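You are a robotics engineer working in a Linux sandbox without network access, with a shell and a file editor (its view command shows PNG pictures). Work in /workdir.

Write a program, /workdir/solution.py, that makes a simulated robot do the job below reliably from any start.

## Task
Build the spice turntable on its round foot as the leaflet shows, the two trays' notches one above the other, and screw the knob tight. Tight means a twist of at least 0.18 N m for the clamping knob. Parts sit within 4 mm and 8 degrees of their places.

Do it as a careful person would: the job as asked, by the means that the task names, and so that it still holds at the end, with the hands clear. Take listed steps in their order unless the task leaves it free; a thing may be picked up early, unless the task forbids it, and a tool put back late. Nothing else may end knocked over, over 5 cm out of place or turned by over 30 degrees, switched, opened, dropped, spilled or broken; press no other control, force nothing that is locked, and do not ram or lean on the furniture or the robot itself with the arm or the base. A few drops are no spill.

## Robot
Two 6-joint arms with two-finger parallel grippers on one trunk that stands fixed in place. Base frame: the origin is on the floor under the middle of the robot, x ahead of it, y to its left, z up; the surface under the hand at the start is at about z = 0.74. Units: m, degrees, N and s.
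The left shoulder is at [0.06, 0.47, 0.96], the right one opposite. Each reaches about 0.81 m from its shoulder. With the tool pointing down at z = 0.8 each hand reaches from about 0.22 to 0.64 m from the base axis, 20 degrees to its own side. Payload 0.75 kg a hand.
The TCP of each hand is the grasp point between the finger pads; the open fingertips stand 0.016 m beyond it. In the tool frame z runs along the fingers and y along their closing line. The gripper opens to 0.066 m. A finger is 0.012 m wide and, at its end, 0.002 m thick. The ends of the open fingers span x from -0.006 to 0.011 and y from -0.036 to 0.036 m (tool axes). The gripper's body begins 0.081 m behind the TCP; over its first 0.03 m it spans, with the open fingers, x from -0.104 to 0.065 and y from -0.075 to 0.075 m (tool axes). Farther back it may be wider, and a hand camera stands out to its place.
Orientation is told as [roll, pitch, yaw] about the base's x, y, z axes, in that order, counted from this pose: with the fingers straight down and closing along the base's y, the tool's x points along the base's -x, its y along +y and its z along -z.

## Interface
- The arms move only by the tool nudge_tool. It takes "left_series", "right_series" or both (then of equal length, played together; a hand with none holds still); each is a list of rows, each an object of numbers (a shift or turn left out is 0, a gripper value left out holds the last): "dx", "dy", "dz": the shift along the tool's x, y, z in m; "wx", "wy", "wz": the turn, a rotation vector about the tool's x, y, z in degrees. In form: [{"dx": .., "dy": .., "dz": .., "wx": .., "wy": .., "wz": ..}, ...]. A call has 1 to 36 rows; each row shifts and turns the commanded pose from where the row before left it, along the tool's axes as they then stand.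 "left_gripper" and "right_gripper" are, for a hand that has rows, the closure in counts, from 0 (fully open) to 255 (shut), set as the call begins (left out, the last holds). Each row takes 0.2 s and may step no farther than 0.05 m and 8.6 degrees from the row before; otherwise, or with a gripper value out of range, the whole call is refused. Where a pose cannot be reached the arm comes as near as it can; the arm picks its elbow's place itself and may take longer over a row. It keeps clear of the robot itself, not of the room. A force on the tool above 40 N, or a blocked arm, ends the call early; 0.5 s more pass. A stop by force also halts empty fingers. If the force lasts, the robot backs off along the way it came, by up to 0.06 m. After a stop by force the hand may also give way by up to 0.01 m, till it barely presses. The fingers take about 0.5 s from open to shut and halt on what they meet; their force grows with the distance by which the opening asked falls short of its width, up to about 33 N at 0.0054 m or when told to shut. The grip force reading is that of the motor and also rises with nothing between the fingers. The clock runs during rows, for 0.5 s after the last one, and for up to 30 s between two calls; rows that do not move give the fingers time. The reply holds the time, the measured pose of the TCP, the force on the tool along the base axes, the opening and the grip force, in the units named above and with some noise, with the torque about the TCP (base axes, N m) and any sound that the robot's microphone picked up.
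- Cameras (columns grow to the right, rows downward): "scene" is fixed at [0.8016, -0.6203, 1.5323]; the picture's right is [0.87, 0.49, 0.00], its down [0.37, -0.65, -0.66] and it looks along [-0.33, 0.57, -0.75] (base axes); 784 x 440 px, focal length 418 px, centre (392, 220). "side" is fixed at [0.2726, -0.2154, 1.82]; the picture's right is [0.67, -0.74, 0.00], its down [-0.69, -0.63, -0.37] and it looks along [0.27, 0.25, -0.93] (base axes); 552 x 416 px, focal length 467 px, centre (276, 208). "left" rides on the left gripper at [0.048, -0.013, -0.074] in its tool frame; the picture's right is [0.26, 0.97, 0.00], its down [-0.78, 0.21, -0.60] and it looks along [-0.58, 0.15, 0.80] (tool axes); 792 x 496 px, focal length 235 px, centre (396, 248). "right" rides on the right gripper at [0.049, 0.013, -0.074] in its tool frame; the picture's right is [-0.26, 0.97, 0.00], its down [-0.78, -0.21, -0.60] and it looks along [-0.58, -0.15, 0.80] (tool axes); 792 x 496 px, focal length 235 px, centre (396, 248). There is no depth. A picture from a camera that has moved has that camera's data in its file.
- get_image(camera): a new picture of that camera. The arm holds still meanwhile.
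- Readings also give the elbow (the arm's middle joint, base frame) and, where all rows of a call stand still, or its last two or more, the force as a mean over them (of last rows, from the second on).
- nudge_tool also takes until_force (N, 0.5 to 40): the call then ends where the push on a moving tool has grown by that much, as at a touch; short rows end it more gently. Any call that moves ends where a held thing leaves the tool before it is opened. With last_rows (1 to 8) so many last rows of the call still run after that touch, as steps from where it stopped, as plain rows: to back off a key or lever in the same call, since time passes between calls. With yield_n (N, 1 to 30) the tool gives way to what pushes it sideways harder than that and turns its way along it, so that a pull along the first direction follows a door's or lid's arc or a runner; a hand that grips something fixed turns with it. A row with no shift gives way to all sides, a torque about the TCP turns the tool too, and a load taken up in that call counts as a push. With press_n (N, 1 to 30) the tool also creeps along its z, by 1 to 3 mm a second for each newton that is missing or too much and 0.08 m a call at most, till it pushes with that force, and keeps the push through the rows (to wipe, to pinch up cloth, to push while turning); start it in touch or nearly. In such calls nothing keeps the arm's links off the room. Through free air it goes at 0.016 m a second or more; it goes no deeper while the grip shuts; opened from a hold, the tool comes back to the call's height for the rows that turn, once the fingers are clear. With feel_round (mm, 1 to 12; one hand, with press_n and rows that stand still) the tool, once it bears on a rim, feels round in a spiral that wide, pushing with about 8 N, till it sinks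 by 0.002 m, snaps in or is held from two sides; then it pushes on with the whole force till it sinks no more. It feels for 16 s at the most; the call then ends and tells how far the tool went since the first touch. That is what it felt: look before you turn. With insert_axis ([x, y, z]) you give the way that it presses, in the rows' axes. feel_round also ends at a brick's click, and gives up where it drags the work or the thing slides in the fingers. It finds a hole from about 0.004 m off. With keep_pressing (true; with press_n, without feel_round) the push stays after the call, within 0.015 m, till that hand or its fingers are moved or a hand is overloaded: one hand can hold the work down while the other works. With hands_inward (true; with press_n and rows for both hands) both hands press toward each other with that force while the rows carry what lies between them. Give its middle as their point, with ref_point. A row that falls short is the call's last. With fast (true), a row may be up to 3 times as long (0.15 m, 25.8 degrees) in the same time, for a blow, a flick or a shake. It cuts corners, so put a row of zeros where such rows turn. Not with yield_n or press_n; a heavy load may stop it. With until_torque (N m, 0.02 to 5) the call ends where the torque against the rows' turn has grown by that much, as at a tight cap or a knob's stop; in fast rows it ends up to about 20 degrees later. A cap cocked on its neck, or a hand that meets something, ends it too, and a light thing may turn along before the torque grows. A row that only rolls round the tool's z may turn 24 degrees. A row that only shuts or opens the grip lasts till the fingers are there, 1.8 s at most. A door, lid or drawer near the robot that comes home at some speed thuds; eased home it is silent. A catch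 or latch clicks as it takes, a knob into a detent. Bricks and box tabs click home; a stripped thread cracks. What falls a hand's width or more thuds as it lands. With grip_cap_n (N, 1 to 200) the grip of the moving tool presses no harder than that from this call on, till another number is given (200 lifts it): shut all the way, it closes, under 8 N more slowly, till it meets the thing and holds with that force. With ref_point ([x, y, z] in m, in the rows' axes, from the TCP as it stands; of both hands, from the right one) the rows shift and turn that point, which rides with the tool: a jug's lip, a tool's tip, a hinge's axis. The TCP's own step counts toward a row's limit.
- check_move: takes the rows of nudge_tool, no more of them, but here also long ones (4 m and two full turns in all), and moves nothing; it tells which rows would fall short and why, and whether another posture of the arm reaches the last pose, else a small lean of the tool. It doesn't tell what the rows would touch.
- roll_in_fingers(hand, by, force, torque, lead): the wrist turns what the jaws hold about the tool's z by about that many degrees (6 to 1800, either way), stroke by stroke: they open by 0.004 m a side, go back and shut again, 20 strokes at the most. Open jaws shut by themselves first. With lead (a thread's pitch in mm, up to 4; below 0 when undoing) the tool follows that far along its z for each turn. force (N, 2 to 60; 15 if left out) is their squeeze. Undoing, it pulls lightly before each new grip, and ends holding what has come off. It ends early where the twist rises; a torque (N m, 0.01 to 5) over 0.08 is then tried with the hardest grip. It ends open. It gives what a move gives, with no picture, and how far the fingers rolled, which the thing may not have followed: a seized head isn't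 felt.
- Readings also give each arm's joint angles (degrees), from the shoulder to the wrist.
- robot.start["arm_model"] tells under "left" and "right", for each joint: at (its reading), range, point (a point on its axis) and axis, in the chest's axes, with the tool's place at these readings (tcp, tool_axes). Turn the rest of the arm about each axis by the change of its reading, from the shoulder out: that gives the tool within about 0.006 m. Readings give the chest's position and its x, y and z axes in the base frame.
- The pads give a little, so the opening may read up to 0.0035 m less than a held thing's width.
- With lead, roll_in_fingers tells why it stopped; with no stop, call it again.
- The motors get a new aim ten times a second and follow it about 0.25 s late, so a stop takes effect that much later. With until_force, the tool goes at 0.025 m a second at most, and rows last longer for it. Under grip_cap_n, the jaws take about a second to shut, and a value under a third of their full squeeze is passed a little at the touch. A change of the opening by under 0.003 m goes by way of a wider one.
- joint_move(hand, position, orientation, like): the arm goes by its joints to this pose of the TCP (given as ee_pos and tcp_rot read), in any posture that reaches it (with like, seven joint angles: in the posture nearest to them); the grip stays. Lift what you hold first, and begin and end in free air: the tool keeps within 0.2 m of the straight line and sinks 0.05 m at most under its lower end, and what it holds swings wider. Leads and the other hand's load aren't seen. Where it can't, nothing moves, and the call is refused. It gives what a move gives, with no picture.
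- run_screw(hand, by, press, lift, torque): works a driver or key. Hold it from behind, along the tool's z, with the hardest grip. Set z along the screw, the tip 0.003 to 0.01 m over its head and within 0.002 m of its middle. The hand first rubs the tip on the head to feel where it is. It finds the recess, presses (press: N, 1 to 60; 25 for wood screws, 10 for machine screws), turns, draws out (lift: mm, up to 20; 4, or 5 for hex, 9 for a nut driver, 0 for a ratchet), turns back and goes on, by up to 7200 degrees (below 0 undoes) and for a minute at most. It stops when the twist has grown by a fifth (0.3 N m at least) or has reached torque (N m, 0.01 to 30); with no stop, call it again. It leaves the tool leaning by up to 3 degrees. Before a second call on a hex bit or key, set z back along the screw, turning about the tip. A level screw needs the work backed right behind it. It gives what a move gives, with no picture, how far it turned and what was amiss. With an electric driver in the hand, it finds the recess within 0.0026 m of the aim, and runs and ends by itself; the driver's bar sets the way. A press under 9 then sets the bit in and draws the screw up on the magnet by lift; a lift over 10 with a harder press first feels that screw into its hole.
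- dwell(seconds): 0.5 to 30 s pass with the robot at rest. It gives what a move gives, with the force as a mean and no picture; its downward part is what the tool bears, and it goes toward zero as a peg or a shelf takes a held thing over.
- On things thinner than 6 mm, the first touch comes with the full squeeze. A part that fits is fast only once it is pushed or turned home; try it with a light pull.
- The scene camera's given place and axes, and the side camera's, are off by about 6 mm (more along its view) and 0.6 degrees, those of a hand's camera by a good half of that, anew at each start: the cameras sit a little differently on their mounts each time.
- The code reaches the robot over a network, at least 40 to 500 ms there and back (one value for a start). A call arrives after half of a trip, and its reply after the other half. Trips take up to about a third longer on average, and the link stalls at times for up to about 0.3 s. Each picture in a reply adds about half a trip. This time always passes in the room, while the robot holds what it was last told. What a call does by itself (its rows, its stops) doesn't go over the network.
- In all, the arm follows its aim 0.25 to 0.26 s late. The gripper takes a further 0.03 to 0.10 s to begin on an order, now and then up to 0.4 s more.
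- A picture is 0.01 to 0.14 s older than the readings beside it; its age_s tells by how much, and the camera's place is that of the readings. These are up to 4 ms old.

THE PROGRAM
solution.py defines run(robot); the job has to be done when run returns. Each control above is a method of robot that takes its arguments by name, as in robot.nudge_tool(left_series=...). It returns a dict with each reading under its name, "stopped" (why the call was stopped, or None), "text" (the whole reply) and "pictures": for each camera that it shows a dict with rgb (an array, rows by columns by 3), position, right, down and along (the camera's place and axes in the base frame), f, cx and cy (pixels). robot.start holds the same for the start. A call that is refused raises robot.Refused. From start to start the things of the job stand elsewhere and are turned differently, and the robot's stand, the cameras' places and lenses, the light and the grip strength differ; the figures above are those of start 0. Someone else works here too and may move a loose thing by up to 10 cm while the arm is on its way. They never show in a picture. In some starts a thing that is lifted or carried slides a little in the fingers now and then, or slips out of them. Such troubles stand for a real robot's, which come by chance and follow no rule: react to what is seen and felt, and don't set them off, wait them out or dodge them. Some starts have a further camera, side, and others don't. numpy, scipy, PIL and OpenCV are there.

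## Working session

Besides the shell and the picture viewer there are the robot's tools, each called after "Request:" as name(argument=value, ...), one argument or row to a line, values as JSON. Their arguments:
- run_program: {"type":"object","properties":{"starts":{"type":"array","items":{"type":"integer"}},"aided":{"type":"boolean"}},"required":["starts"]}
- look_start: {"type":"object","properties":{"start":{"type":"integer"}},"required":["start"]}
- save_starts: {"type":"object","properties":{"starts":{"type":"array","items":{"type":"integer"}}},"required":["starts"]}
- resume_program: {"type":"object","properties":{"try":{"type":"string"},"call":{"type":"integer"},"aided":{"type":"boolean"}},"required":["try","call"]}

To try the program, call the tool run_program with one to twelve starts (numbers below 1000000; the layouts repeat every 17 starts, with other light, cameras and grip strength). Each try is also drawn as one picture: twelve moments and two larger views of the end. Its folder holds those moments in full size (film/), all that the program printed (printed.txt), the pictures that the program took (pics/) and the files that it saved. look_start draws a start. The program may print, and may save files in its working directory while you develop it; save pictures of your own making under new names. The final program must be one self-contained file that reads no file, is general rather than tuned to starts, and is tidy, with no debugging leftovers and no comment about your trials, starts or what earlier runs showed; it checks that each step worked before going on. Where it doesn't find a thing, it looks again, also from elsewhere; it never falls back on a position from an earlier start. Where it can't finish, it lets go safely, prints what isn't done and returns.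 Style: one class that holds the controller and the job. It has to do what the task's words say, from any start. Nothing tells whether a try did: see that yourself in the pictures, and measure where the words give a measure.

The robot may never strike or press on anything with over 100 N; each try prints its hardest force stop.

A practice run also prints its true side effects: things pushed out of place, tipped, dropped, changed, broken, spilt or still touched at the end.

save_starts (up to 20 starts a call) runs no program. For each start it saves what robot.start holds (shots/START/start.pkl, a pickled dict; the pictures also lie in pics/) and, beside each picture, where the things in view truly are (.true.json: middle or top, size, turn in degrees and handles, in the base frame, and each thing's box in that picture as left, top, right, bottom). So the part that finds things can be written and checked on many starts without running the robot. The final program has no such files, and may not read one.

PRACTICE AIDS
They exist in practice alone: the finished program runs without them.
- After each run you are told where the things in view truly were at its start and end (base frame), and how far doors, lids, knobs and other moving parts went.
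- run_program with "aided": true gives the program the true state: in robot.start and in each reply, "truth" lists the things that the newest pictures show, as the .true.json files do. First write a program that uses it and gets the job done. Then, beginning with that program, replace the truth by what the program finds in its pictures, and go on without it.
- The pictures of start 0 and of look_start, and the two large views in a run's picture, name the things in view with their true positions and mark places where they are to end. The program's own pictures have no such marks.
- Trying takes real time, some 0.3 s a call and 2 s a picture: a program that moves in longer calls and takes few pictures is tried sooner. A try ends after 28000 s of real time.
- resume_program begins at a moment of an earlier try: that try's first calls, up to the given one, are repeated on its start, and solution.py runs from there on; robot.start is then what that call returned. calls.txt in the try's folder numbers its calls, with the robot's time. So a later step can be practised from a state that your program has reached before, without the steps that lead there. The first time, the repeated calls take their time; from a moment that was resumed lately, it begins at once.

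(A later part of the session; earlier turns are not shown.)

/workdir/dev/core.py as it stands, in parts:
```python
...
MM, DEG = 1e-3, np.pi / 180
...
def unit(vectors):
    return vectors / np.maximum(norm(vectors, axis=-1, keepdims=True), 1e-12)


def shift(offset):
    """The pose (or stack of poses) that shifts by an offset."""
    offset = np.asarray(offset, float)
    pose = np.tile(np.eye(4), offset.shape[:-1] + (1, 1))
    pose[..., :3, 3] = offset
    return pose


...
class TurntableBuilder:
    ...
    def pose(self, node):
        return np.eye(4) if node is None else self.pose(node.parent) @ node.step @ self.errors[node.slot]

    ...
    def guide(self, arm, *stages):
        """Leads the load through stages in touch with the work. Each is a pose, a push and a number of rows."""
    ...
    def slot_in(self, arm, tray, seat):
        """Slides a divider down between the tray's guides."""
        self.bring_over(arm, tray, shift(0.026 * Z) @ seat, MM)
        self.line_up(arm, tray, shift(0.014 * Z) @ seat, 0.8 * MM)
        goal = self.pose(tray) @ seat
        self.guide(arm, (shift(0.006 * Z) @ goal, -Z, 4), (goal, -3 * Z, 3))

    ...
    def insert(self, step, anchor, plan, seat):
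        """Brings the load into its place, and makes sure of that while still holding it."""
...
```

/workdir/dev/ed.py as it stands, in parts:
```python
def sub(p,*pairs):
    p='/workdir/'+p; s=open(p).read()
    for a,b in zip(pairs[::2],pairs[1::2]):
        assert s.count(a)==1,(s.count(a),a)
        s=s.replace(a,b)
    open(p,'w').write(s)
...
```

View /workdir/runs/048_start142/film.png

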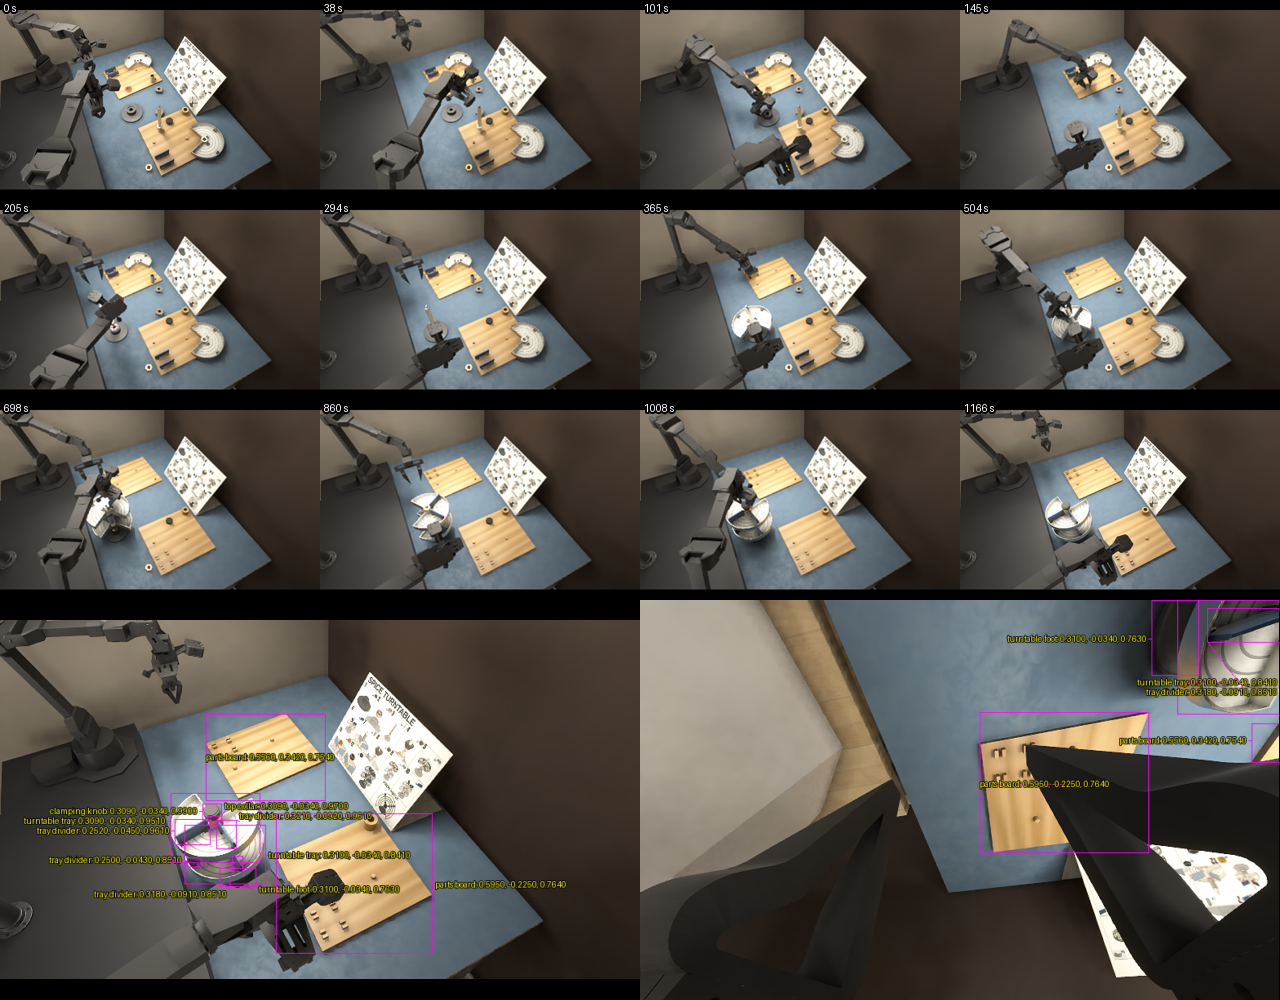

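```bash
cd /workdir; cat src/60_handling.py
```

```text
    # ------------------------------------------------------------ planning a transfer

    def room(self, arm, poses, opening, thing):
        """How near the empty hand, at each of the poses, comes to anything but the thing."""
        postures = self.solve(arm, poses.reshape(-1, 4, 4))
        return self.gaps(self.arm_balls(arm, postures, opening), [thing], 0.015).min(1).reshape(poses.shape[:-2])

    def ways_to_take(self, arm, thing, opening, most_lean=np.pi, spare=False):
        """The grasps by which an arm can take a thing, or the one it has, and their costs. New ones are preferred."""
        if arm.held is thing:
            return inverse(self.in_hand(arm))[None], np.zeros(1)
        grasps, costs = grasps_of(thing.kind, arm.side, spare)
        for tried in thing.tried:
            costs = costs + 0.6 * np.exp(-4 * norm((grasps - tried)[:, :3, :3], axis=(1, 2)) ** 2)
        approach = self.pose(thing) @ grasps @ shift(np.outer([0, -0.015, -0.04], Z))[:, None]
        costs = costs + strain(self.solve(arm, approach)).mean(0)
        level = np.abs(approach[0, :, 2, 1]) < 0.7
        usable = np.isfinite(costs) & level & (np.abs(grasps[:, 2, 2]) > np.cos(most_lean))
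        if arm.held or self.other(arm).held is thing or not usable.any():
            return None
        costs[usable] += self.crowding(self.room(arm, approach[:, usable], opening, thing).min(0))
        usable &= np.isfinite(costs)
        return (grasps[usable], costs[usable]) if usable.any() else None

    def plan_transfer(self, thing, goals, goal_costs=0.0, entry=0.0, drop=0.0, limit=np.inf, arms=None):
        """The easiest arm, grasp and goal for setting a thing down from an entry height, or None.

        The thing may be let go above its goal by up to the drop, where it slides the rest of the way.
        """
        best, opening = None, min(PARTS[thing.kind].width * MM + 0.009, OPEN)
        heights = np.unique(np.r_[np.arange(0, drop + MM, 0.01), np.linspace(drop, entry + 0.015, 3)])
        letting_go = heights <= drop + MM
        for arm in sorted(arms or self.arms, key=lambda arm: -arm.side * self.pose(thing)[1, 3]):
            ways = self.ways_to_take(arm, thing, opening)
            if ways is None:
                continue
            grasps, costs = ways
            totals, tools = costs[:, None] + goal_costs + np.zeros(len(goals)), goals @ grasps[:, None]
            if thing.kind == "foot":
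                totals += self.sliding_costs(arm, thing, goals, grasps)
            ends = inverse(arm.shoulder) @ shift(np.outer(heights[[0, -1]], Z))[:, None, None] @ tools
            hopes = totals + strain(joints_for(ends)).mean(0)
            order = np.argsort(hopes, axis=None)[:1600]
            for first in range(0, len(order), 40):
                grasp, goal = np.unravel_index(order[first:first + 40], totals.shape)
                if hopes[grasp[0], goal[0]] + 0.3 >= limit:
                    break
                way = shift(np.outer(heights, Z))[:, None] @ tools[grasp, goal]
                rooms = np.minimum.accumulate(self.room(arm, way, opening, thing)[::-1])[::-1]
                leaving = way[letting_go] @ shift(np.outer([-0.015, -0.035], Z))[:, None, None]
                rooms = np.minimum(rooms[letting_go], self.room(arm, leaving, opening, thing).min(0))
                cost = (totals[grasp, goal] + strain(self.solve(arm, way)).max(0)
                        + self.crowding(rooms) + heights[letting_go, None] / 0.025)
                level, k = np.unravel_index(cost.argmin(), cost.shape)
                if cost[level, k] < limit:
                    limit = cost[level, k]
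                    best = Record(cost=limit, arm=arm, thing=thing, grasp=grasps[grasp[k]],
                                  goal=goals[goal[k]], drop=heights[level])
        return best

    def sliding_costs(self, arm, thing, goals, grasps):
        """What sliding a thing adds for each grasp and goal. It is best pushed by the flat of a finger."""
        tools = np.array([between(self.pose(thing), goal, 10) for goal in goals]) @ grasps[:, None, None]
        postures = joints_for(inverse(arm.shoulder) @ tools)
        flat = tools[:, :, -1, :3, 1] @ unit((goals[0] - self.pose(thing))[:3, 3])
        return 4 * (1 - flat ** 2) + strain(postures).max(2) + (2 * np.abs(np.diff(postures, axis=2)).max((2, 3))) ** 2

    @staticmethod
    def crowding(rooms):
        return np.where(rooms > 1.2 * MM, 1.5 * np.exp(-np.abs(rooms) / (4 * MM)), np.inf)

    # ------------------------------------------------------------ taking up and setting down

    def best_opening(self, arm, tool, width):
        """The opening that leaves the fingers most room round a thing of some width."""
        openings = np.minimum(width + np.array([0.022, 0.016, 0.012, 0.009, 0.006]), OPEN)
        postures = self.solve(arm, tool @ shift(np.outer([0, -0.015], Z)))
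        rooms = [self.gaps(self.arm_balls(arm, postures, opening)).min() for opening in openings]
        return openings[np.argmax(np.minimum(rooms, 6 * MM) + 0.03 * openings)]

    def close_on(self, plan, spare=False):
        """Goes to a thing by sight and shuts the fingers on it."""
        arm, thing = plan.arm, plan.thing
        width = (SPARE_GRIPS if spare else PARTS)[thing.kind].width * MM
        widest = width * (np.sqrt(2) if thing.kind == "pole" else 1)
        opening = self.best_opening(arm, self.pose(thing) @ plan.grasp, widest)
        if self.other(arm).held is not thing:
            self.make_way(self.other(arm), self.pose(thing)[:3, 3])
        self.grip(arm, max(opening, 0.045))
        self.travel(arm, self.posture_near(arm, self.pose(thing) @ plan.grasp @ shift(-0.04 * Z)))
        for back in (0.03, 0):
            if not self.sees(arm, thing):
                thing.misses += 3
                raise RuntimeError(f"the {thing.kind} is not where it was")
            if not back and opening < 0.045:
                self.grip(arm, opening)
            self.settle(arm, self.pose(thing) @ plan.grasp @ shift(-0.03 * Z), PINCH, 1.5 * MM, 3)
        self.settle(arm, self.pose(thing) @ plan.grasp, PINCH, 0.9 * MM, 4)
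        if spare:
            self.glide(arm, shift(-3 * MM * Z) @ self.pose(thing) @ plan.grasp, free=False)
        self.grip(arm, 0)
        if not width - 4 * MM < arm.width < widest + 1.6 * MM:
            self.grip(arm, opening)
            thing.misses += 3
            raise RuntimeError(f"the fingers missed the {thing.kind}")

    def take_hold(self, plan, spare=False):
        arm, thing = plan.arm, plan.thing
        thing.tried.append(plan.grasp)
        self.close_on(plan, spare)
        arm.held, arm.least_width = thing, 0.7 * arm.width - 0.6 * MM
        # The square pole may have turned its flats to the fingers as they shut.
        skew = wrap(np.arctan2(*plan.grasp[1::-1, 1]), np.pi / 2) * (thing.kind == "pole" and arm.width < 0.0173)
        self.fade(arm.pinch, 0, GRIP_PLAY)
        self.assume(thing, arm.pinch, self.pose(thing) @ turn(Z, skew), doubt(0.3, 0.1, 0.1, 0.1))

    def pick(self, plan, spare=False):
        if plan.arm.held is not plan.thing:
            self.take_hold(plan, spare)
            if not self.lift(plan.arm):
                raise RuntimeError(f"the {plan.thing.kind} is not seen in the hand")

    def lift(self, arm):
        """Raises the load clear of what it stands on or is threaded on. Tells whether it then shows in the hand."""
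        bottom, height = carry(self.pose(arm.hand), self.lowest_point(arm)), 0.03
        for thing in self.built("foot", "bearing", "pole"):
            top = carry(self.pose(thing), thing.shape.height * Z)
            if norm((top - bottom)[:2]) < 0.025:
                height = max(height, top[2] + 0.012 - bottom[2])
        inward = unit((arm.shoulder - self.pose(arm.hand))[:3, 3] * (1, 1, 0))
        tools = shift(height * Z + np.outer([0, 0.008, 0.02], inward)) @ self.pose(arm.hand)
        self.glide(arm, tools[np.argmin(np.minimum(strain(self.solve(arm, tools)), 9) + [0, 0.4, 0.8])], 0.008)
        return self.sees(arm, arm.held)

    def make_way(self, arm, spot):
        """Takes an idle hand to where it watches the stack, or farther off if the work is at a spot near there."""
        postures = [self.overhead(arm)]
        offsets = (0.08, 0.24, 0.31), (0, 0.23, 0.29), (0.09, 0.21, 0.22), (0, 0.23, 0.22)
        for foot, (x, y, z) in product(self.built("foot"), offsets):
            place = self.pose(foot)[:3, 3] + (x, y * arm.side, z)
            if (place - spot)[1] * arm.side > 0.19:
                heading = turn(Z, np.arctan2(-y * arm.side, -x))
                postures.append(self.solve(arm, shift(place) @ heading @ turn(Y, -30 * DEG) @ POINTING_DOWN))
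        postures = np.array(postures[::-1])
        usable = np.isfinite(strain(postures)) & (self.clearance(arm, postures) > 0.027)
        posture = postures[usable.argmax() if usable.any() else -1]
        if np.abs(posture - arm.joints).max() > 4 * DEG:
            self.travel(arm, posture)
        self.open_wide(arm)

    def open_wide(self, arm):
        if not arm.held and arm.width < 0.06:
            self.grip(arm, OPEN)

    def posture_near(self, arm, tool):
        """A posture a little above and behind a pose, as far off as the arm reaches well."""
        inward = unit((arm.shoulder - tool)[:3, 3] * (1, 1, 0))
        offsets = np.outer([0.03, 0.02, 0.01, 0], Z) + np.outer([0.01, 0.025, 0.01, 0], inward)
        postures = self.solve(arm, shift(offsets) @ tool)
        costs = strain(postures) + 0.5 * np.arange(4) + 4 * self.crowding(self.clearance(arm, postures) / 2)
        return postures[costs.argmin()]

    def tool_for(self, arm, pose):
        """Where the tool has to be for its load to be at a pose."""
        return pose @ inverse(self.in_hand(arm))

    def line_up(self, arm, anchor, place, within):
        """Brings the load to a place given in the anchor's axes, by sight."""
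        for attempt in range(4):
            # Without a tray, little shows how the stack is turned.
            views = self.watch(afresh=attempt == 0 and not self.built("tray"))
            if not self.shows([arm.held], views) or not self.shows(self.built(*PARTS), views):
                raise RuntimeError(f"the {arm.held.kind} is not seen over the stack")
            tool, point = self.tool_for(arm, self.pose(anchor) @ place), self.lowest_point(arm)
            near = norm(carry(tool - self.pose(arm.hand), point)) < 6 * MM
            if self.settle(arm, tool, point, within if near else 2 * within) and near:
                return

    def let_go(self, arm, anchor, pose, deviations):
        self.assume(arm.held, anchor, pose, deviations)
        arm.held = None
        self.back_off(arm)

    def back_off(self, arm):
        self.grip(arm, self.best_opening(arm, self.pose(arm.hand), arm.width + MM))
        way = self.pose(arm.hand) @ shift(np.outer([-0.035, -0.027, -0.02, -0.012, 0], Z))
        self.glide(arm, way[np.isfinite(strain(self.solve(arm, way))).argmax()])

    def plan_aside(self, thing):
        """The easiest way to stand a part upright on a bare spot of the table within easy reach, or None."""
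        spots = np.array(list(product((0.28, 0.31, 0.34), np.outer((-1, 1), np.arange(0.23, 0.5, 0.03)).flat, [TABLE])))
        rooms = np.min([distance(other.shape, carry(inverse(self.pose(other)), spots + 0.01 * Z))
                        for other in self.things if other.known and other is not thing], 0) - thing.shape.breadth
        costs = 3 * self.crowding(rooms / 6) + np.abs(np.abs(spots[:, 1]) - 0.25 - thing.shape.height) * 3
        best = np.concatenate([np.argsort(costs + 99 * (spots[:, 1] * side < 0))[:3] for side in (1, -1)])
        goals = np.concatenate(shift(spots[best])[:, None] @ turn(Z, np.arange(12) * 30 * DEG))
        if PARTS[thing.kind].flips:
            goals = np.r_[goals, goals @ alike(thing.kind)[-1]]
        return self.plan_transfer(thing, goals, np.resize(np.repeat(costs[best], 12), len(goals)))

    def put_aside(self, plan):
        arm, thing = plan.arm, plan.thing
        self.pick(plan)
        self.travel(arm, self.posture_near(arm, self.tool_for(arm, shift(0.015 * Z) @ plan.goal)))
        self.sees(arm, thing)
        self.settle(arm, self.tool_for(arm, shift(0.008 * Z) @ plan.goal), self.lowest_point(arm), 2 * MM, 3)
        self.guide(arm, (plan.goal, -3 * Z, 5))
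        self.relax(arm)
        pose = shift((self.pose(thing) - plan.goal)[:3, 3] * (1, 1, 0)) @ plan.goal
        self.let_go(arm, None, pose, TABLE_PLAY)
        thing.misses += 3 * (not self.sees(arm, thing))

    def plan_clearing(self, thing):
        """The easiest way to put a part's nearest neighbour aside, or None."""
        others = [other for other in self.all_of(*SMALL[1:]) if other.known and not other.built and other is not thing]
        gaps = [norm((self.pose(other) - self.pose(thing))[:2, 3]) for other in others]
        return self.plan_aside(others[np.argmin(gaps)]) if min(gaps, default=1) < 0.12 else None

    def plan_hand_over(self, thing):
        return cheapest(self.plan_meeting(arm, thing) for arm in self.arms if thing.kind in SPARE_GRIPS)

    def plan_meeting(self, giver, thing):
        """The easiest two grasps and meeting place for passing a fallen part to the other hand, or None."""
        taker, widths = self.other(giver), [grips[thing.kind].width for grips in (SPARE_GRIPS, PARTS)]
        ways = [self.ways_to_take(giver, thing, (widths[0] + 9) * MM, spare=True),
                grasps_of(thing.kind, taker.side, False)]
        if ways[0] is None:
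            return None
        places = shift(self.random.uniform((0.35, -0.12, 0.88), (0.55, 0.12, 1.1), (2500, 3)))
        places = places @ turn(Rotation.random(len(places), self.random).as_rotvec())
        sides = []
        for arm, width, (grasps, costs), count in zip((giver, taker), widths, ways, (16, 48)):
            best = np.argsort(costs + self.random.uniform(0, 0.7, len(costs)))[:count]
            strains = strain(joints_for(inverse(arm.shoulder) @ places @ grasps[best, None]))
            balls = hand_balls(arm.side, width + 16)
            sides.append(Record(arm=arm, thing=thing, opening=(width + 16) * MM,
                                grasps=grasps[best], costs=costs[best, None] + 2 * strains,
                                centres=carry(grasps[best], balls[:, :3]), radii=balls[:, 3] * 1.5))
        give, take = sides
        apart = [[np.min(norm(mine[:, None] - theirs, axis=2) - give.radii[:, None] - take.radii)
                  for theirs in take.centres] for mine in give.centres]
        costs = give.costs[:, None] + take.costs + 3 * places[:, 2, 3]
        costs += self.crowding(np.array(apart) - 7 * MM)[..., None]
        for *grasps, place in zip(*np.unravel_index(np.argsort(costs, axis=None)[:3000:5], costs.shape)):
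            give.grasp, take.grasp = give.grasps[grasps[0]], take.grasps[grasps[1]]
            tools = [places[place] @ side.grasp @ shift(np.outer([0, -0.05], Z)) for side in sides]
            if all(self.room(side.arm, tool, side.opening, thing).min() > 0.014
                   and strain(self.solve(side.arm, tool)).max() < 1.2 for side, tool in zip(sides, tools)):
                return Record(cost=costs[(*grasps, place)], give=give, take=take, place=places[place])
        return None

    def hand_over(self, plan):
        """Takes up a fallen part and passes it to the other hand the right way up."""
        giver = plan.give.arm
        self.pick(plan.give, spare=True)
        self.travel(plan.take.arm, self.overhead(plan.take.arm))
        self.travel(giver, self.solve(giver, self.tool_for(giver, plan.place)))
        self.relax(giver)
        self.take_hold(plan.take)
        giver.held = None
        self.back_off(giver)
        self.make_way(giver, plan.place[:3, 3])
        self.sees(plan.take.arm, plan.take.thing)

    def plan_nudge(self, thing):
        """The easiest stroke of shut fingers that gets a part into the open, or None.

        They push it from behind or draw it by its top; a tray is drawn by its rim.
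        """
        pose, plans, tray = self.pose(thing), [], thing.kind == "tray"
        points = carry(pose, thing.shape.points)
        middle = np.minimum(points.mean(0), points.min(0) + (1, 1, 0.007))
        top = np.r_[middle[:2], points[:, 2].max() - 3 * MM]
        arms = [] if any(arm.held for arm in self.arms) else self.arms
        for arm, heading, lean, on_top in product(arms, range(0, 360, 20), range(-40, 61, 20), range(2 - tray)):
            way, ahead = carry(turn(Z, heading * DEG), X), (middle - arm.shoulder[:3, 3]) * (1, 1, 0)
            steps = np.outer(np.linspace(0, 0.08, 9), way)
            gain = way @ unit((0.36, 0.25 * arm.side, middle[2]) - middle)
            if tray:
                start = carry(pose, 0.075 * way @ pose[:3, :3] * (1, 1, 0) + 0.012 * Z)
            else:
                start = top if on_top else middle + (np.min((points - middle) @ way) - 0.018) * way
            if norm(ahead + 0.05 * way) > max(0.55, norm(ahead) - 0.02) or on_top and gain < 0:
                continue
            tools = shift(steps) @ self.over(arm, start) @ turn(Y, -lean * DEG) @ shift(-PINCH - 4 * MM * Z)
            cost = strain(self.solve(arm, tools)).max() + self.random.uniform(0, 1) + 1.5 * on_top - 2 * gain
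            if np.isfinite(cost) and self.room(arm, tools, 0, None).min() < 0:
                raised = shift((3 + 5 * on_top) * MM * Z) @ tools
                swept = np.concatenate(points + steps[2:7, None] + 3 * MM * Z)
                landing = np.inf if on_top else self.room(arm, raised[0], 0, None)
                cost += self.crowding(min(self.room(arm, raised, 0, thing).min(), landing))
                cost += 60 * np.mean(self.gaps(np.pad(swept, ((0, 0), (0, 1))), [thing]) < 0)
                plans.append(Record(cost=cost, arm=arm, thing=thing, ends=inverse(pose) @ tools[[0, -1]]))
        return cheapest(plans)

    def nudge(self, plan):
        arm, thing = plan.arm, plan.thing
        self.make_way(self.other(arm), self.pose(thing)[:3, 3])
        self.travel(arm, self.posture_near(arm, shift(0.04 * Z) @ self.pose(thing) @ plan.ends[0]))
        if self.sees(arm, thing):
            start, end = self.pose(thing) @ plan.ends
            stroke = (end - start)[:3, 3] * (1, 1, 0)
            self.grip(arm, 0)
            self.settle(arm, shift(0.025 * Z) @ start, PINCH, 1.5 * MM, 3)
            self.glide(arm, start, free=False)
            self.glide(arm, shift(stroke) @ start, 5 * MM, free=False)
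            self.glide(arm, shift(0.04 * Z - 0.1 * stroke) @ self.pose(arm.hand))
        self.forget(thing)

    def drag(self, arm, goal):
        """Slides the load over the table, the command leading by as much as it takes to move it."""
        start, lead = self.pose(arm.held), np.zeros(3)
        way = (goal - start)[:3, 3]
        for pose in [*between(start, goal, int(norm(way) / 0.015) + 2)[1:], goal]:
            self.guide(arm, (shift(lead) @ pose, 5 * unit(way) + 3 * Z, 4))
            lead += 0.4 * np.clip((pose - self.pose(arm.held))[:3, 3], -0.02, 0.02) * (1, 1, 0)
        self.relax(arm)

    def lowest_point(self, arm):
        """The middle of the load's lower end, in the tool's axes."""
        return carry(self.in_hand(arm), arm.held.shape.height * Z * (tilt_of(self.pose(arm.held)) > np.pi / 2))

    def guide(self, arm, *stages):
        """Leads the load through stages in touch with the work. Each is a pose, a push and a number of rows."""
        tools, pushes = [self.pose(arm.hand)], [arm.push]
        for pose, push, rows in stages:
            tools.extend(between(tools[-1], self.tool_for(arm, pose), rows + 1)[1:])
            pushes.extend(np.linspace(pushes[-1], push, rows + 1)[1:])
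        path = self.solve(arm, np.array(tools))
        path += arm.joints - path[0]
        self.check_reach(arm, path)
        self.drive(arm, (path + give(path, self.lowest_point(arm), np.array(pushes)))[1:], free=False)
        arm.push = pushes[-1]
```

```bash
cd /workdir; cat src/50_motion.py; cat dev/launch.py; cat g
```

```text
    # ------------------------------------------------------------ reaching and keeping clear

    def links_at(self, arm, joints):
        """The true poses of the arm's links at joint readings, with the tool's as the last."""
        links = self.pose(arm.base) @ chain(joint_steps(joints) @ self.errors[[link.slot for link in arm.links]])
        links[..., 5, :, :] = links[..., 5, :, :] @ FLANGE @ self.errors[arm.hand.slot]
        return links

    def tool_at(self, arm, joints):
        return self.links_at(arm, joints)[..., 5, :, :]

    def solve(self, arm, poses):
        """The joint readings at which the tool is truly at the poses."""
        back = inverse(arm.shoulder)
        joints = wanted = joints_for(back @ poses)
        for _ in range(3):
            joints = joints + wrap(wanted - joints_for(back @ self.tool_at(arm, joints)))
        return joints

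    def arm_balls(self, arm, postures, opening, load=None):
        """For each posture, balls that cover the arm and the points of its load."""
        links = self.links_at(arm, postures)
        own = hand_balls(arm.side, round(opening / MM))
        if load is not None:
            own = np.r_[own, np.c_[load, np.zeros(len(load))]]
        centres = np.concatenate([carry(links[:, 5], own[:, :3]), carry(links[:, 1], 0.3 * Z[None]),
                                  carry(links[:, 2], np.linspace(0, FOREARM, 9)[:, None] * X)], 1)
        radii = np.broadcast_to(np.r_[own[:, 3], 0.05, [0.04] * 9], centres.shape[:2])
        return np.dstack([centres, radii])

    def gaps(self, balls, ignore=(), most=0.03):
        """How far each ball is from the walls, the robot's body, the table and the things, counted up to a limit."""
        x, y, z, radii = np.ascontiguousarray(balls.reshape(-1, 4).T)
        shoulders = np.maximum(np.hypot(x - 0.06, np.abs(y) - 0.47) - 0.06, z - 1.08)
        stand = np.maximum(x - STAND_EDGE - 0.013, z - STAND - 3 * MM)
        walls = [arm.wall - arm.side * y for arm in self.arms]
        result = np.minimum(np.min([z - TABLE, shoulders, stand, *walls], 0) - radii, most)
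        for thing in self.things:
            if thing.known and thing not in ignore:
                pose = self.pose(thing)
                corners, reach = carry(pose, thing.shape.points), radii + most + 5 * MM
                low, high = corners.min(0), corners.max(0)
                near = np.flatnonzero((z - reach < max(high[2], pose[2, 3] + thing.shape.height)) & (x + reach > low[0])
                                      & (x - reach < high[0]) & (y + reach > low[1]) & (y - reach < high[1]))
                if len(near):
                    points = carry(inverse(pose), np.c_[x[near], y[near], z[near]])
                    result[near] = np.minimum(result[near], distance(thing.shape, points) - radii[near])
        return result.reshape(balls.shape[:-1])

    def other(self, arm):
        return self.arms[arm is self.arms[0]]

    def in_hand(self, arm):
        return inverse(self.pose(arm.hand)) @ self.pose(arm.held)

    def clearance(self, arm, postures):
        """For each posture, how near the arm and its load come to anything else."""
        load = carry(self.in_hand(arm), arm.held.shape.points) if arm.held else None
        balls, other = self.arm_balls(arm, postures, arm.width, load), self.other(arm)
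        result = self.gaps(balls, [arm.held]).min(1)
        theirs = self.arm_balls(other, other.joints[None], other.width)[0]
        fingers = np.c_[carry(self.pose(other.hand), np.outer([0, -0.045], Z)), other.width / 2 + np.r_[0.015, 0.035]]
        for ball in np.r_[theirs[theirs[:, 3] > 0], fingers]:
            result = np.minimum(result, (norm(balls[..., :3] - ball[:3], axis=2) - balls[..., 3] - ball[3]).min(1))
        return result

    def route(self, arm, goal, margin=0.025):
        """A way through postures to the goal that keeps a margin, except next to its two ends."""
        ends = np.array([arm.joints, goal])
        tools, rooms = self.tool_at(arm, ends), self.clearance(arm, ends)
        stations = [self.tool_at(arm, ends.mean(0)), *tools]
        vias = [shift(up * Z + back * unit((arm.shoulder - tool)[:3, 3] * (1, 1, 0))) @ tool @ shift(-out * Z)
                for tool, up, (back, out) in product(stations, (0, 0.04, 0.09, 0.15, 0.22, 0.3),
                                                     ((0, 0), (0.07, 0), (0.16, 0), (0.28, 0), (0, 0.06)))]
        vias = self.solve(arm, np.array(vias))
        vias = np.concatenate([vias] + [vias[::5] + np.eye(6)[0] * waist * DEG for waist in (-15, 15)])
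        postures = np.r_[ends, vias[np.isfinite(strain(vias))]]
        lengths = norm((postures[:, None] - postures) * (0.5, 0.5, 0.35, 0.15, 0.2, 0.08), axis=2) + 0.03
        checked = set()
        while True:
            _, previous = dijkstra(lengths, indices=1, return_predecessors=True)
            if previous[0] < 0:
                return None
            way = [0]
            while way[-1] != 1:
                way.append(previous[way[-1]])
            for leg in set(zip(way, way[1:])) - checked:
                path = np.linspace(*postures[list(leg)], int(lengths[leg] / 0.015))
                away = norm(self.tool_at(arm, path)[:, None, :3, 3] - tools[:, :3, 3], axis=2)
                tight = self.clearance(arm, path) < np.minimum((rooms - 3 * MM + 0.2 * away).min(1), margin)
                checked.add(leg)
                if tight.any():
                    lengths[leg] = lengths[leg[::-1]] = np.inf
                    for end in (0, -1):
                        if tight[end]:
                            lengths[leg[end]] = lengths[:, leg[end]] = np.inf
                    break
            else:
                return postures[way]

    # ------------------------------------------------------------ moving

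    def send(self, arm, way, **more):
        """One call that leads the command along poses, a row for each step."""
        twists = np.round(to_twist(inverse(way[:-1]) @ way[1:]) / (1, 1, 1, DEG, DEG, DEG), 8)
        rows = [dict(zip(("dx", "dy", "dz", "wx", "wy", "wz"), twist.tolist())) for twist in twists]
        reply = self.robot.nudge_tool(**{arm.name + "_series": rows}, **more)
        arm.command, stop = way[-1], reply["stopped"]
        for each in self.arms:
            self.read_arm(each, reply)
            each.leaning = any(each.name in line and "leant on" in line for line in reply["text"].splitlines())
            if stop and (each is arm or f"({each.name} hand)" in stop):
                self.start_afresh(each)
        if stop:
            raise RuntimeError(f"the {arm.name} arm was {stop}")
        if "out of reach" in reply["text"]:
            self.stay(arm)
            raise RuntimeError(f"the {arm.name} arm has fallen short")

    @staticmethod
    def start_afresh(arm):
        """Notes that the robot's command has become the measured pose."""
        arm.trend, arm.bias, arm.command = np.zeros(6), np.zeros(6), tool_pose(arm.joints)

    def stay(self, arm, flip=False):
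        """Makes the measured pose the command, with the wrist as it is or flipped over."""
        position, orientation, angles = (arm.reply[arm.name + key] for key in ("_ee_pos", "_tcp_rot", "_joint angles"))
        if flip:
            angles = [*angles[:4], wrap(angles[4] + 180, 360), -angles[5], wrap(angles[6] + 180, 360)]
        reply = self.robot.joint_move(hand=arm.name, position=position, orientation=orientation, like=angles)
        self.start_afresh(arm)
        self.read_arm(arm, reply)

    def rise(self, arm):
        self.glide(arm, shift(max(1.05 - self.pose(arm.hand)[2, 3], 0) * Z) @ self.pose(arm.hand))

    def play(self, arm, poses):
        """Leads the command through poses. An arm that comes to lean on something goes back the way it came."""
        for first in range(0, len(poses), 36):
            way, free = np.r_[[arm.command], poses[first:first + 36]], not arm.leaning
            self.send(arm, way)
            if arm.leaning and free:
                arm.wall = max(arm.wall - 0.03, 0.57)
                self.send(arm, way[::-1])
                raise RuntimeError(f"the {arm.name} arm has met something")
        if arm.held and arm.width < arm.least_width:
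            raise RuntimeError(f"the {arm.held.kind} has slipped out")

    def drive(self, arm, path, free=True):
        """Runs through postures, a row each, with the command leading by the joints' lag.

        In free air, what is left of the error teaches the bias.
        """
        trends, arm.push = [], np.zeros(3)
        for last, joints in zip([arm.joints, *path], path):
            arm.trend = np.clip(arm.trend + (joints - last) / (0.06 * DEG), -1, 1)
            trends.append(arm.trend)
        poses = np.r_[[arm.command], self.command_for(arm, np.array(path), np.array(trends))]
        cuts = (effort_of(poses) / 1.3).astype(int)
        self.play(arm, np.concatenate([between(a, b, n + 2)[1:] for a, b, n in zip(poses, poses[1:], cuts)]))
        if free:
            wanted, reached = tool_pose(np.array([path[-1], arm.joints]))
            error = np.r_[(wanted - reached)[:3, 3], to_twist(wanted @ inverse(reached))[3:]]
            most, scatter = doubt(15, 15, 2, 2), doubt(1, 1, 0.3, 0.3)
            arm.bias = arm.bias + 0.8 * np.clip(error, -most, most) - 0.4 * np.clip(error, -scatter, scatter)

    @staticmethod
    def command_for(arm, joints, trend):
        pose = tool_pose(joints + lag(joints, trend))
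        pose[..., :3, :3] = turn(arm.bias[3:])[:3, :3] @ pose[..., :3, :3]
        return shift(arm.bias[:3]) @ pose

    def relax(self, arm):
        """Takes all lead out of the command, so that the arm neither pushes nor creeps."""
        arm.trend = np.zeros(6)
        self.drive(arm, [arm.joints], free=False)

    def roll(self, arm, angle):
        count = int(abs(angle) / (22 * DEG)) + 1
        self.play(arm, arm.command @ turn(Z, np.linspace(0, angle, count + 1)[1:]))

    @staticmethod
    def check_reach(arm, postures):
        low = np.minimum(JOINT_LOW - 5 * DEG, arm.joints - DEG)
        high = np.maximum(JOINT_HIGH + 5 * DEG, arm.joints + DEG)
        if np.any((postures < low) | (postures > high)):
            raise RuntimeError(f"the {arm.name} arm does not reach")

    def travel(self, arm, goal):
        """Goes to a posture by a clear way, easing in and out."""
        self.check_reach(arm, goal)
        if arm.reply[arm.name + "_joint angles"][5] < 0:
            with suppress(RuntimeError):
                self.rise(arm)
            self.stay(arm, flip=arm.reply[arm.name + "_joint angles"][5] < 0)
        way = self.route(arm, goal)
        way = self.route(arm, goal, 0.012) if way is None else way
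        if way is None:
            raise RuntimeError(f"the {arm.name} arm has no clear way")
        path = np.concatenate([np.linspace(a, b, 30) for a, b in zip(way, way[1:])])
        effort = np.r_[0, np.cumsum(effort_of(tool_pose(path)))]
        count = int(effort[-1]) + 4
        pace = np.minimum(np.minimum(np.arange(count) + 0.7, count - 0.5 - np.arange(count)), 3)
        marks = np.cumsum(pace) / pace.sum() * effort[-1]
        self.drive(arm, np.stack([np.interp(marks, effort, joint) for joint in path.T], 1))

    def glide(self, arm, pose, step=0.012, free=True):
        """Goes straight to a pose, by about so long a step a row."""
        twist = to_twist(inverse(self.pose(arm.hand)) @ pose)
        count = int(max(norm(twist[:3]) / step, norm(twist[3:]) / (4 * DEG))) + 2
        path = self.solve(arm, between(self.pose(arm.hand), pose, count))
        path = path[1:] + arm.joints - path[0]
        self.check_reach(arm, path)
        self.drive(arm, path, free)

    def settle(self, arm, pose, point=np.zeros(3), within=0.7 * MM, tries=6):
        """Corrects the tool till a point that rides on it is where the pose puts it."""
        bias, last, stalled = arm.bias, np.ones(3), 0
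        for attempt in range(tries + 1):
            miss = (carry(self.pose(arm.hand), point) - carry(pose, point)) * (1, 1, 0.5)
            if norm(miss) < within and norm(to_twist(inverse(pose) @ self.pose(arm.hand))[3:]) < 1.2 * DEG:
                return True
            held_back = norm(np.maximum(miss, (-np.inf, -np.inf, 0)))
            stalled, last = (stalled + held_back) * (held_back > max(2.2 * MM, 3 * norm(miss - last))), miss
            if stalled > 6 * MM:
                arm.bias = bias
                raise RuntimeError(f"the {arm.name} hand has met something")
            if attempt < tries:
                self.glide(arm, pose)
        return False

    def grip(self, arm, opening):
        counts = int(np.clip(round(255 * (1 - opening / OPEN)), 0, 255))
        self.send(arm, np.array([arm.command] * 2), **{arm.name + "_gripper": counts})

import sys;sys.path.insert(0,'/workdir/dev')
from harness import *
def run(robot): main(robot,most_troubles=14)
#!/bin/bash
# ./g RUN [pattern] : main lines of all tries of a run
for d in /workdir/runs/${1}*; do echo "--- $(basename $d)"; grep -E "${2:-##|!!|Not done|=== real|Error}" $d/out.txt | sed 's/  */ /g; s/\[ /[/g; s/ \]/]/g; s/\. / /g; s/\.\]/]/g' | cut -c1-${W:-200}; done
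```

```bash
cd /workdir; export OMP_NUM_THREADS=1; python3 - <<'E'
import sys; sys.path.insert(0,'dev')
from ed import sub
sub('src/70_stack.py','''"""Slides a divider down between the tray's guides."""''','''"""Slides a divider down between the tray's guides and, once it is inside the rim, away from the hub."""''',
'''        goal = self.pose(tray) @ seat
        self.guide(arm, (shift(0.006 * Z) @ goal''','''        goal = self.pose(tray) @ shift(1.5 * MM * unit(seat[:3, 3] * (1, 1, 0))) @ seat
        self.guide(arm, (shift(0.006 * Z) @ goal''')
E
./build.sh; diff dev/core.py dev/fallback_048.py; cp dev/core.py solution.py; python3 -c "import solution"; free -g; nproc; df -h /workdir | tail -1
```

```text
2051c2051
<         """Slides a divider down between the tray's guides and, once it is inside the rim, away from the hub."""
---
>         """Slides a divider down between the tray's guides."""
2054c2054
<         goal = self.pose(tray) @ shift(1.5 * MM * unit(seat[:3, 3] * (1, 1, 0))) @ seat
---
>         goal = self.pose(tray) @ seat
               total        used        free      shared  buff/cache   available
Mem:               3           0           3           0           0           3
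Swap:              0           0           0
1
/dev/vda        252G   17G   65G  21% /
```

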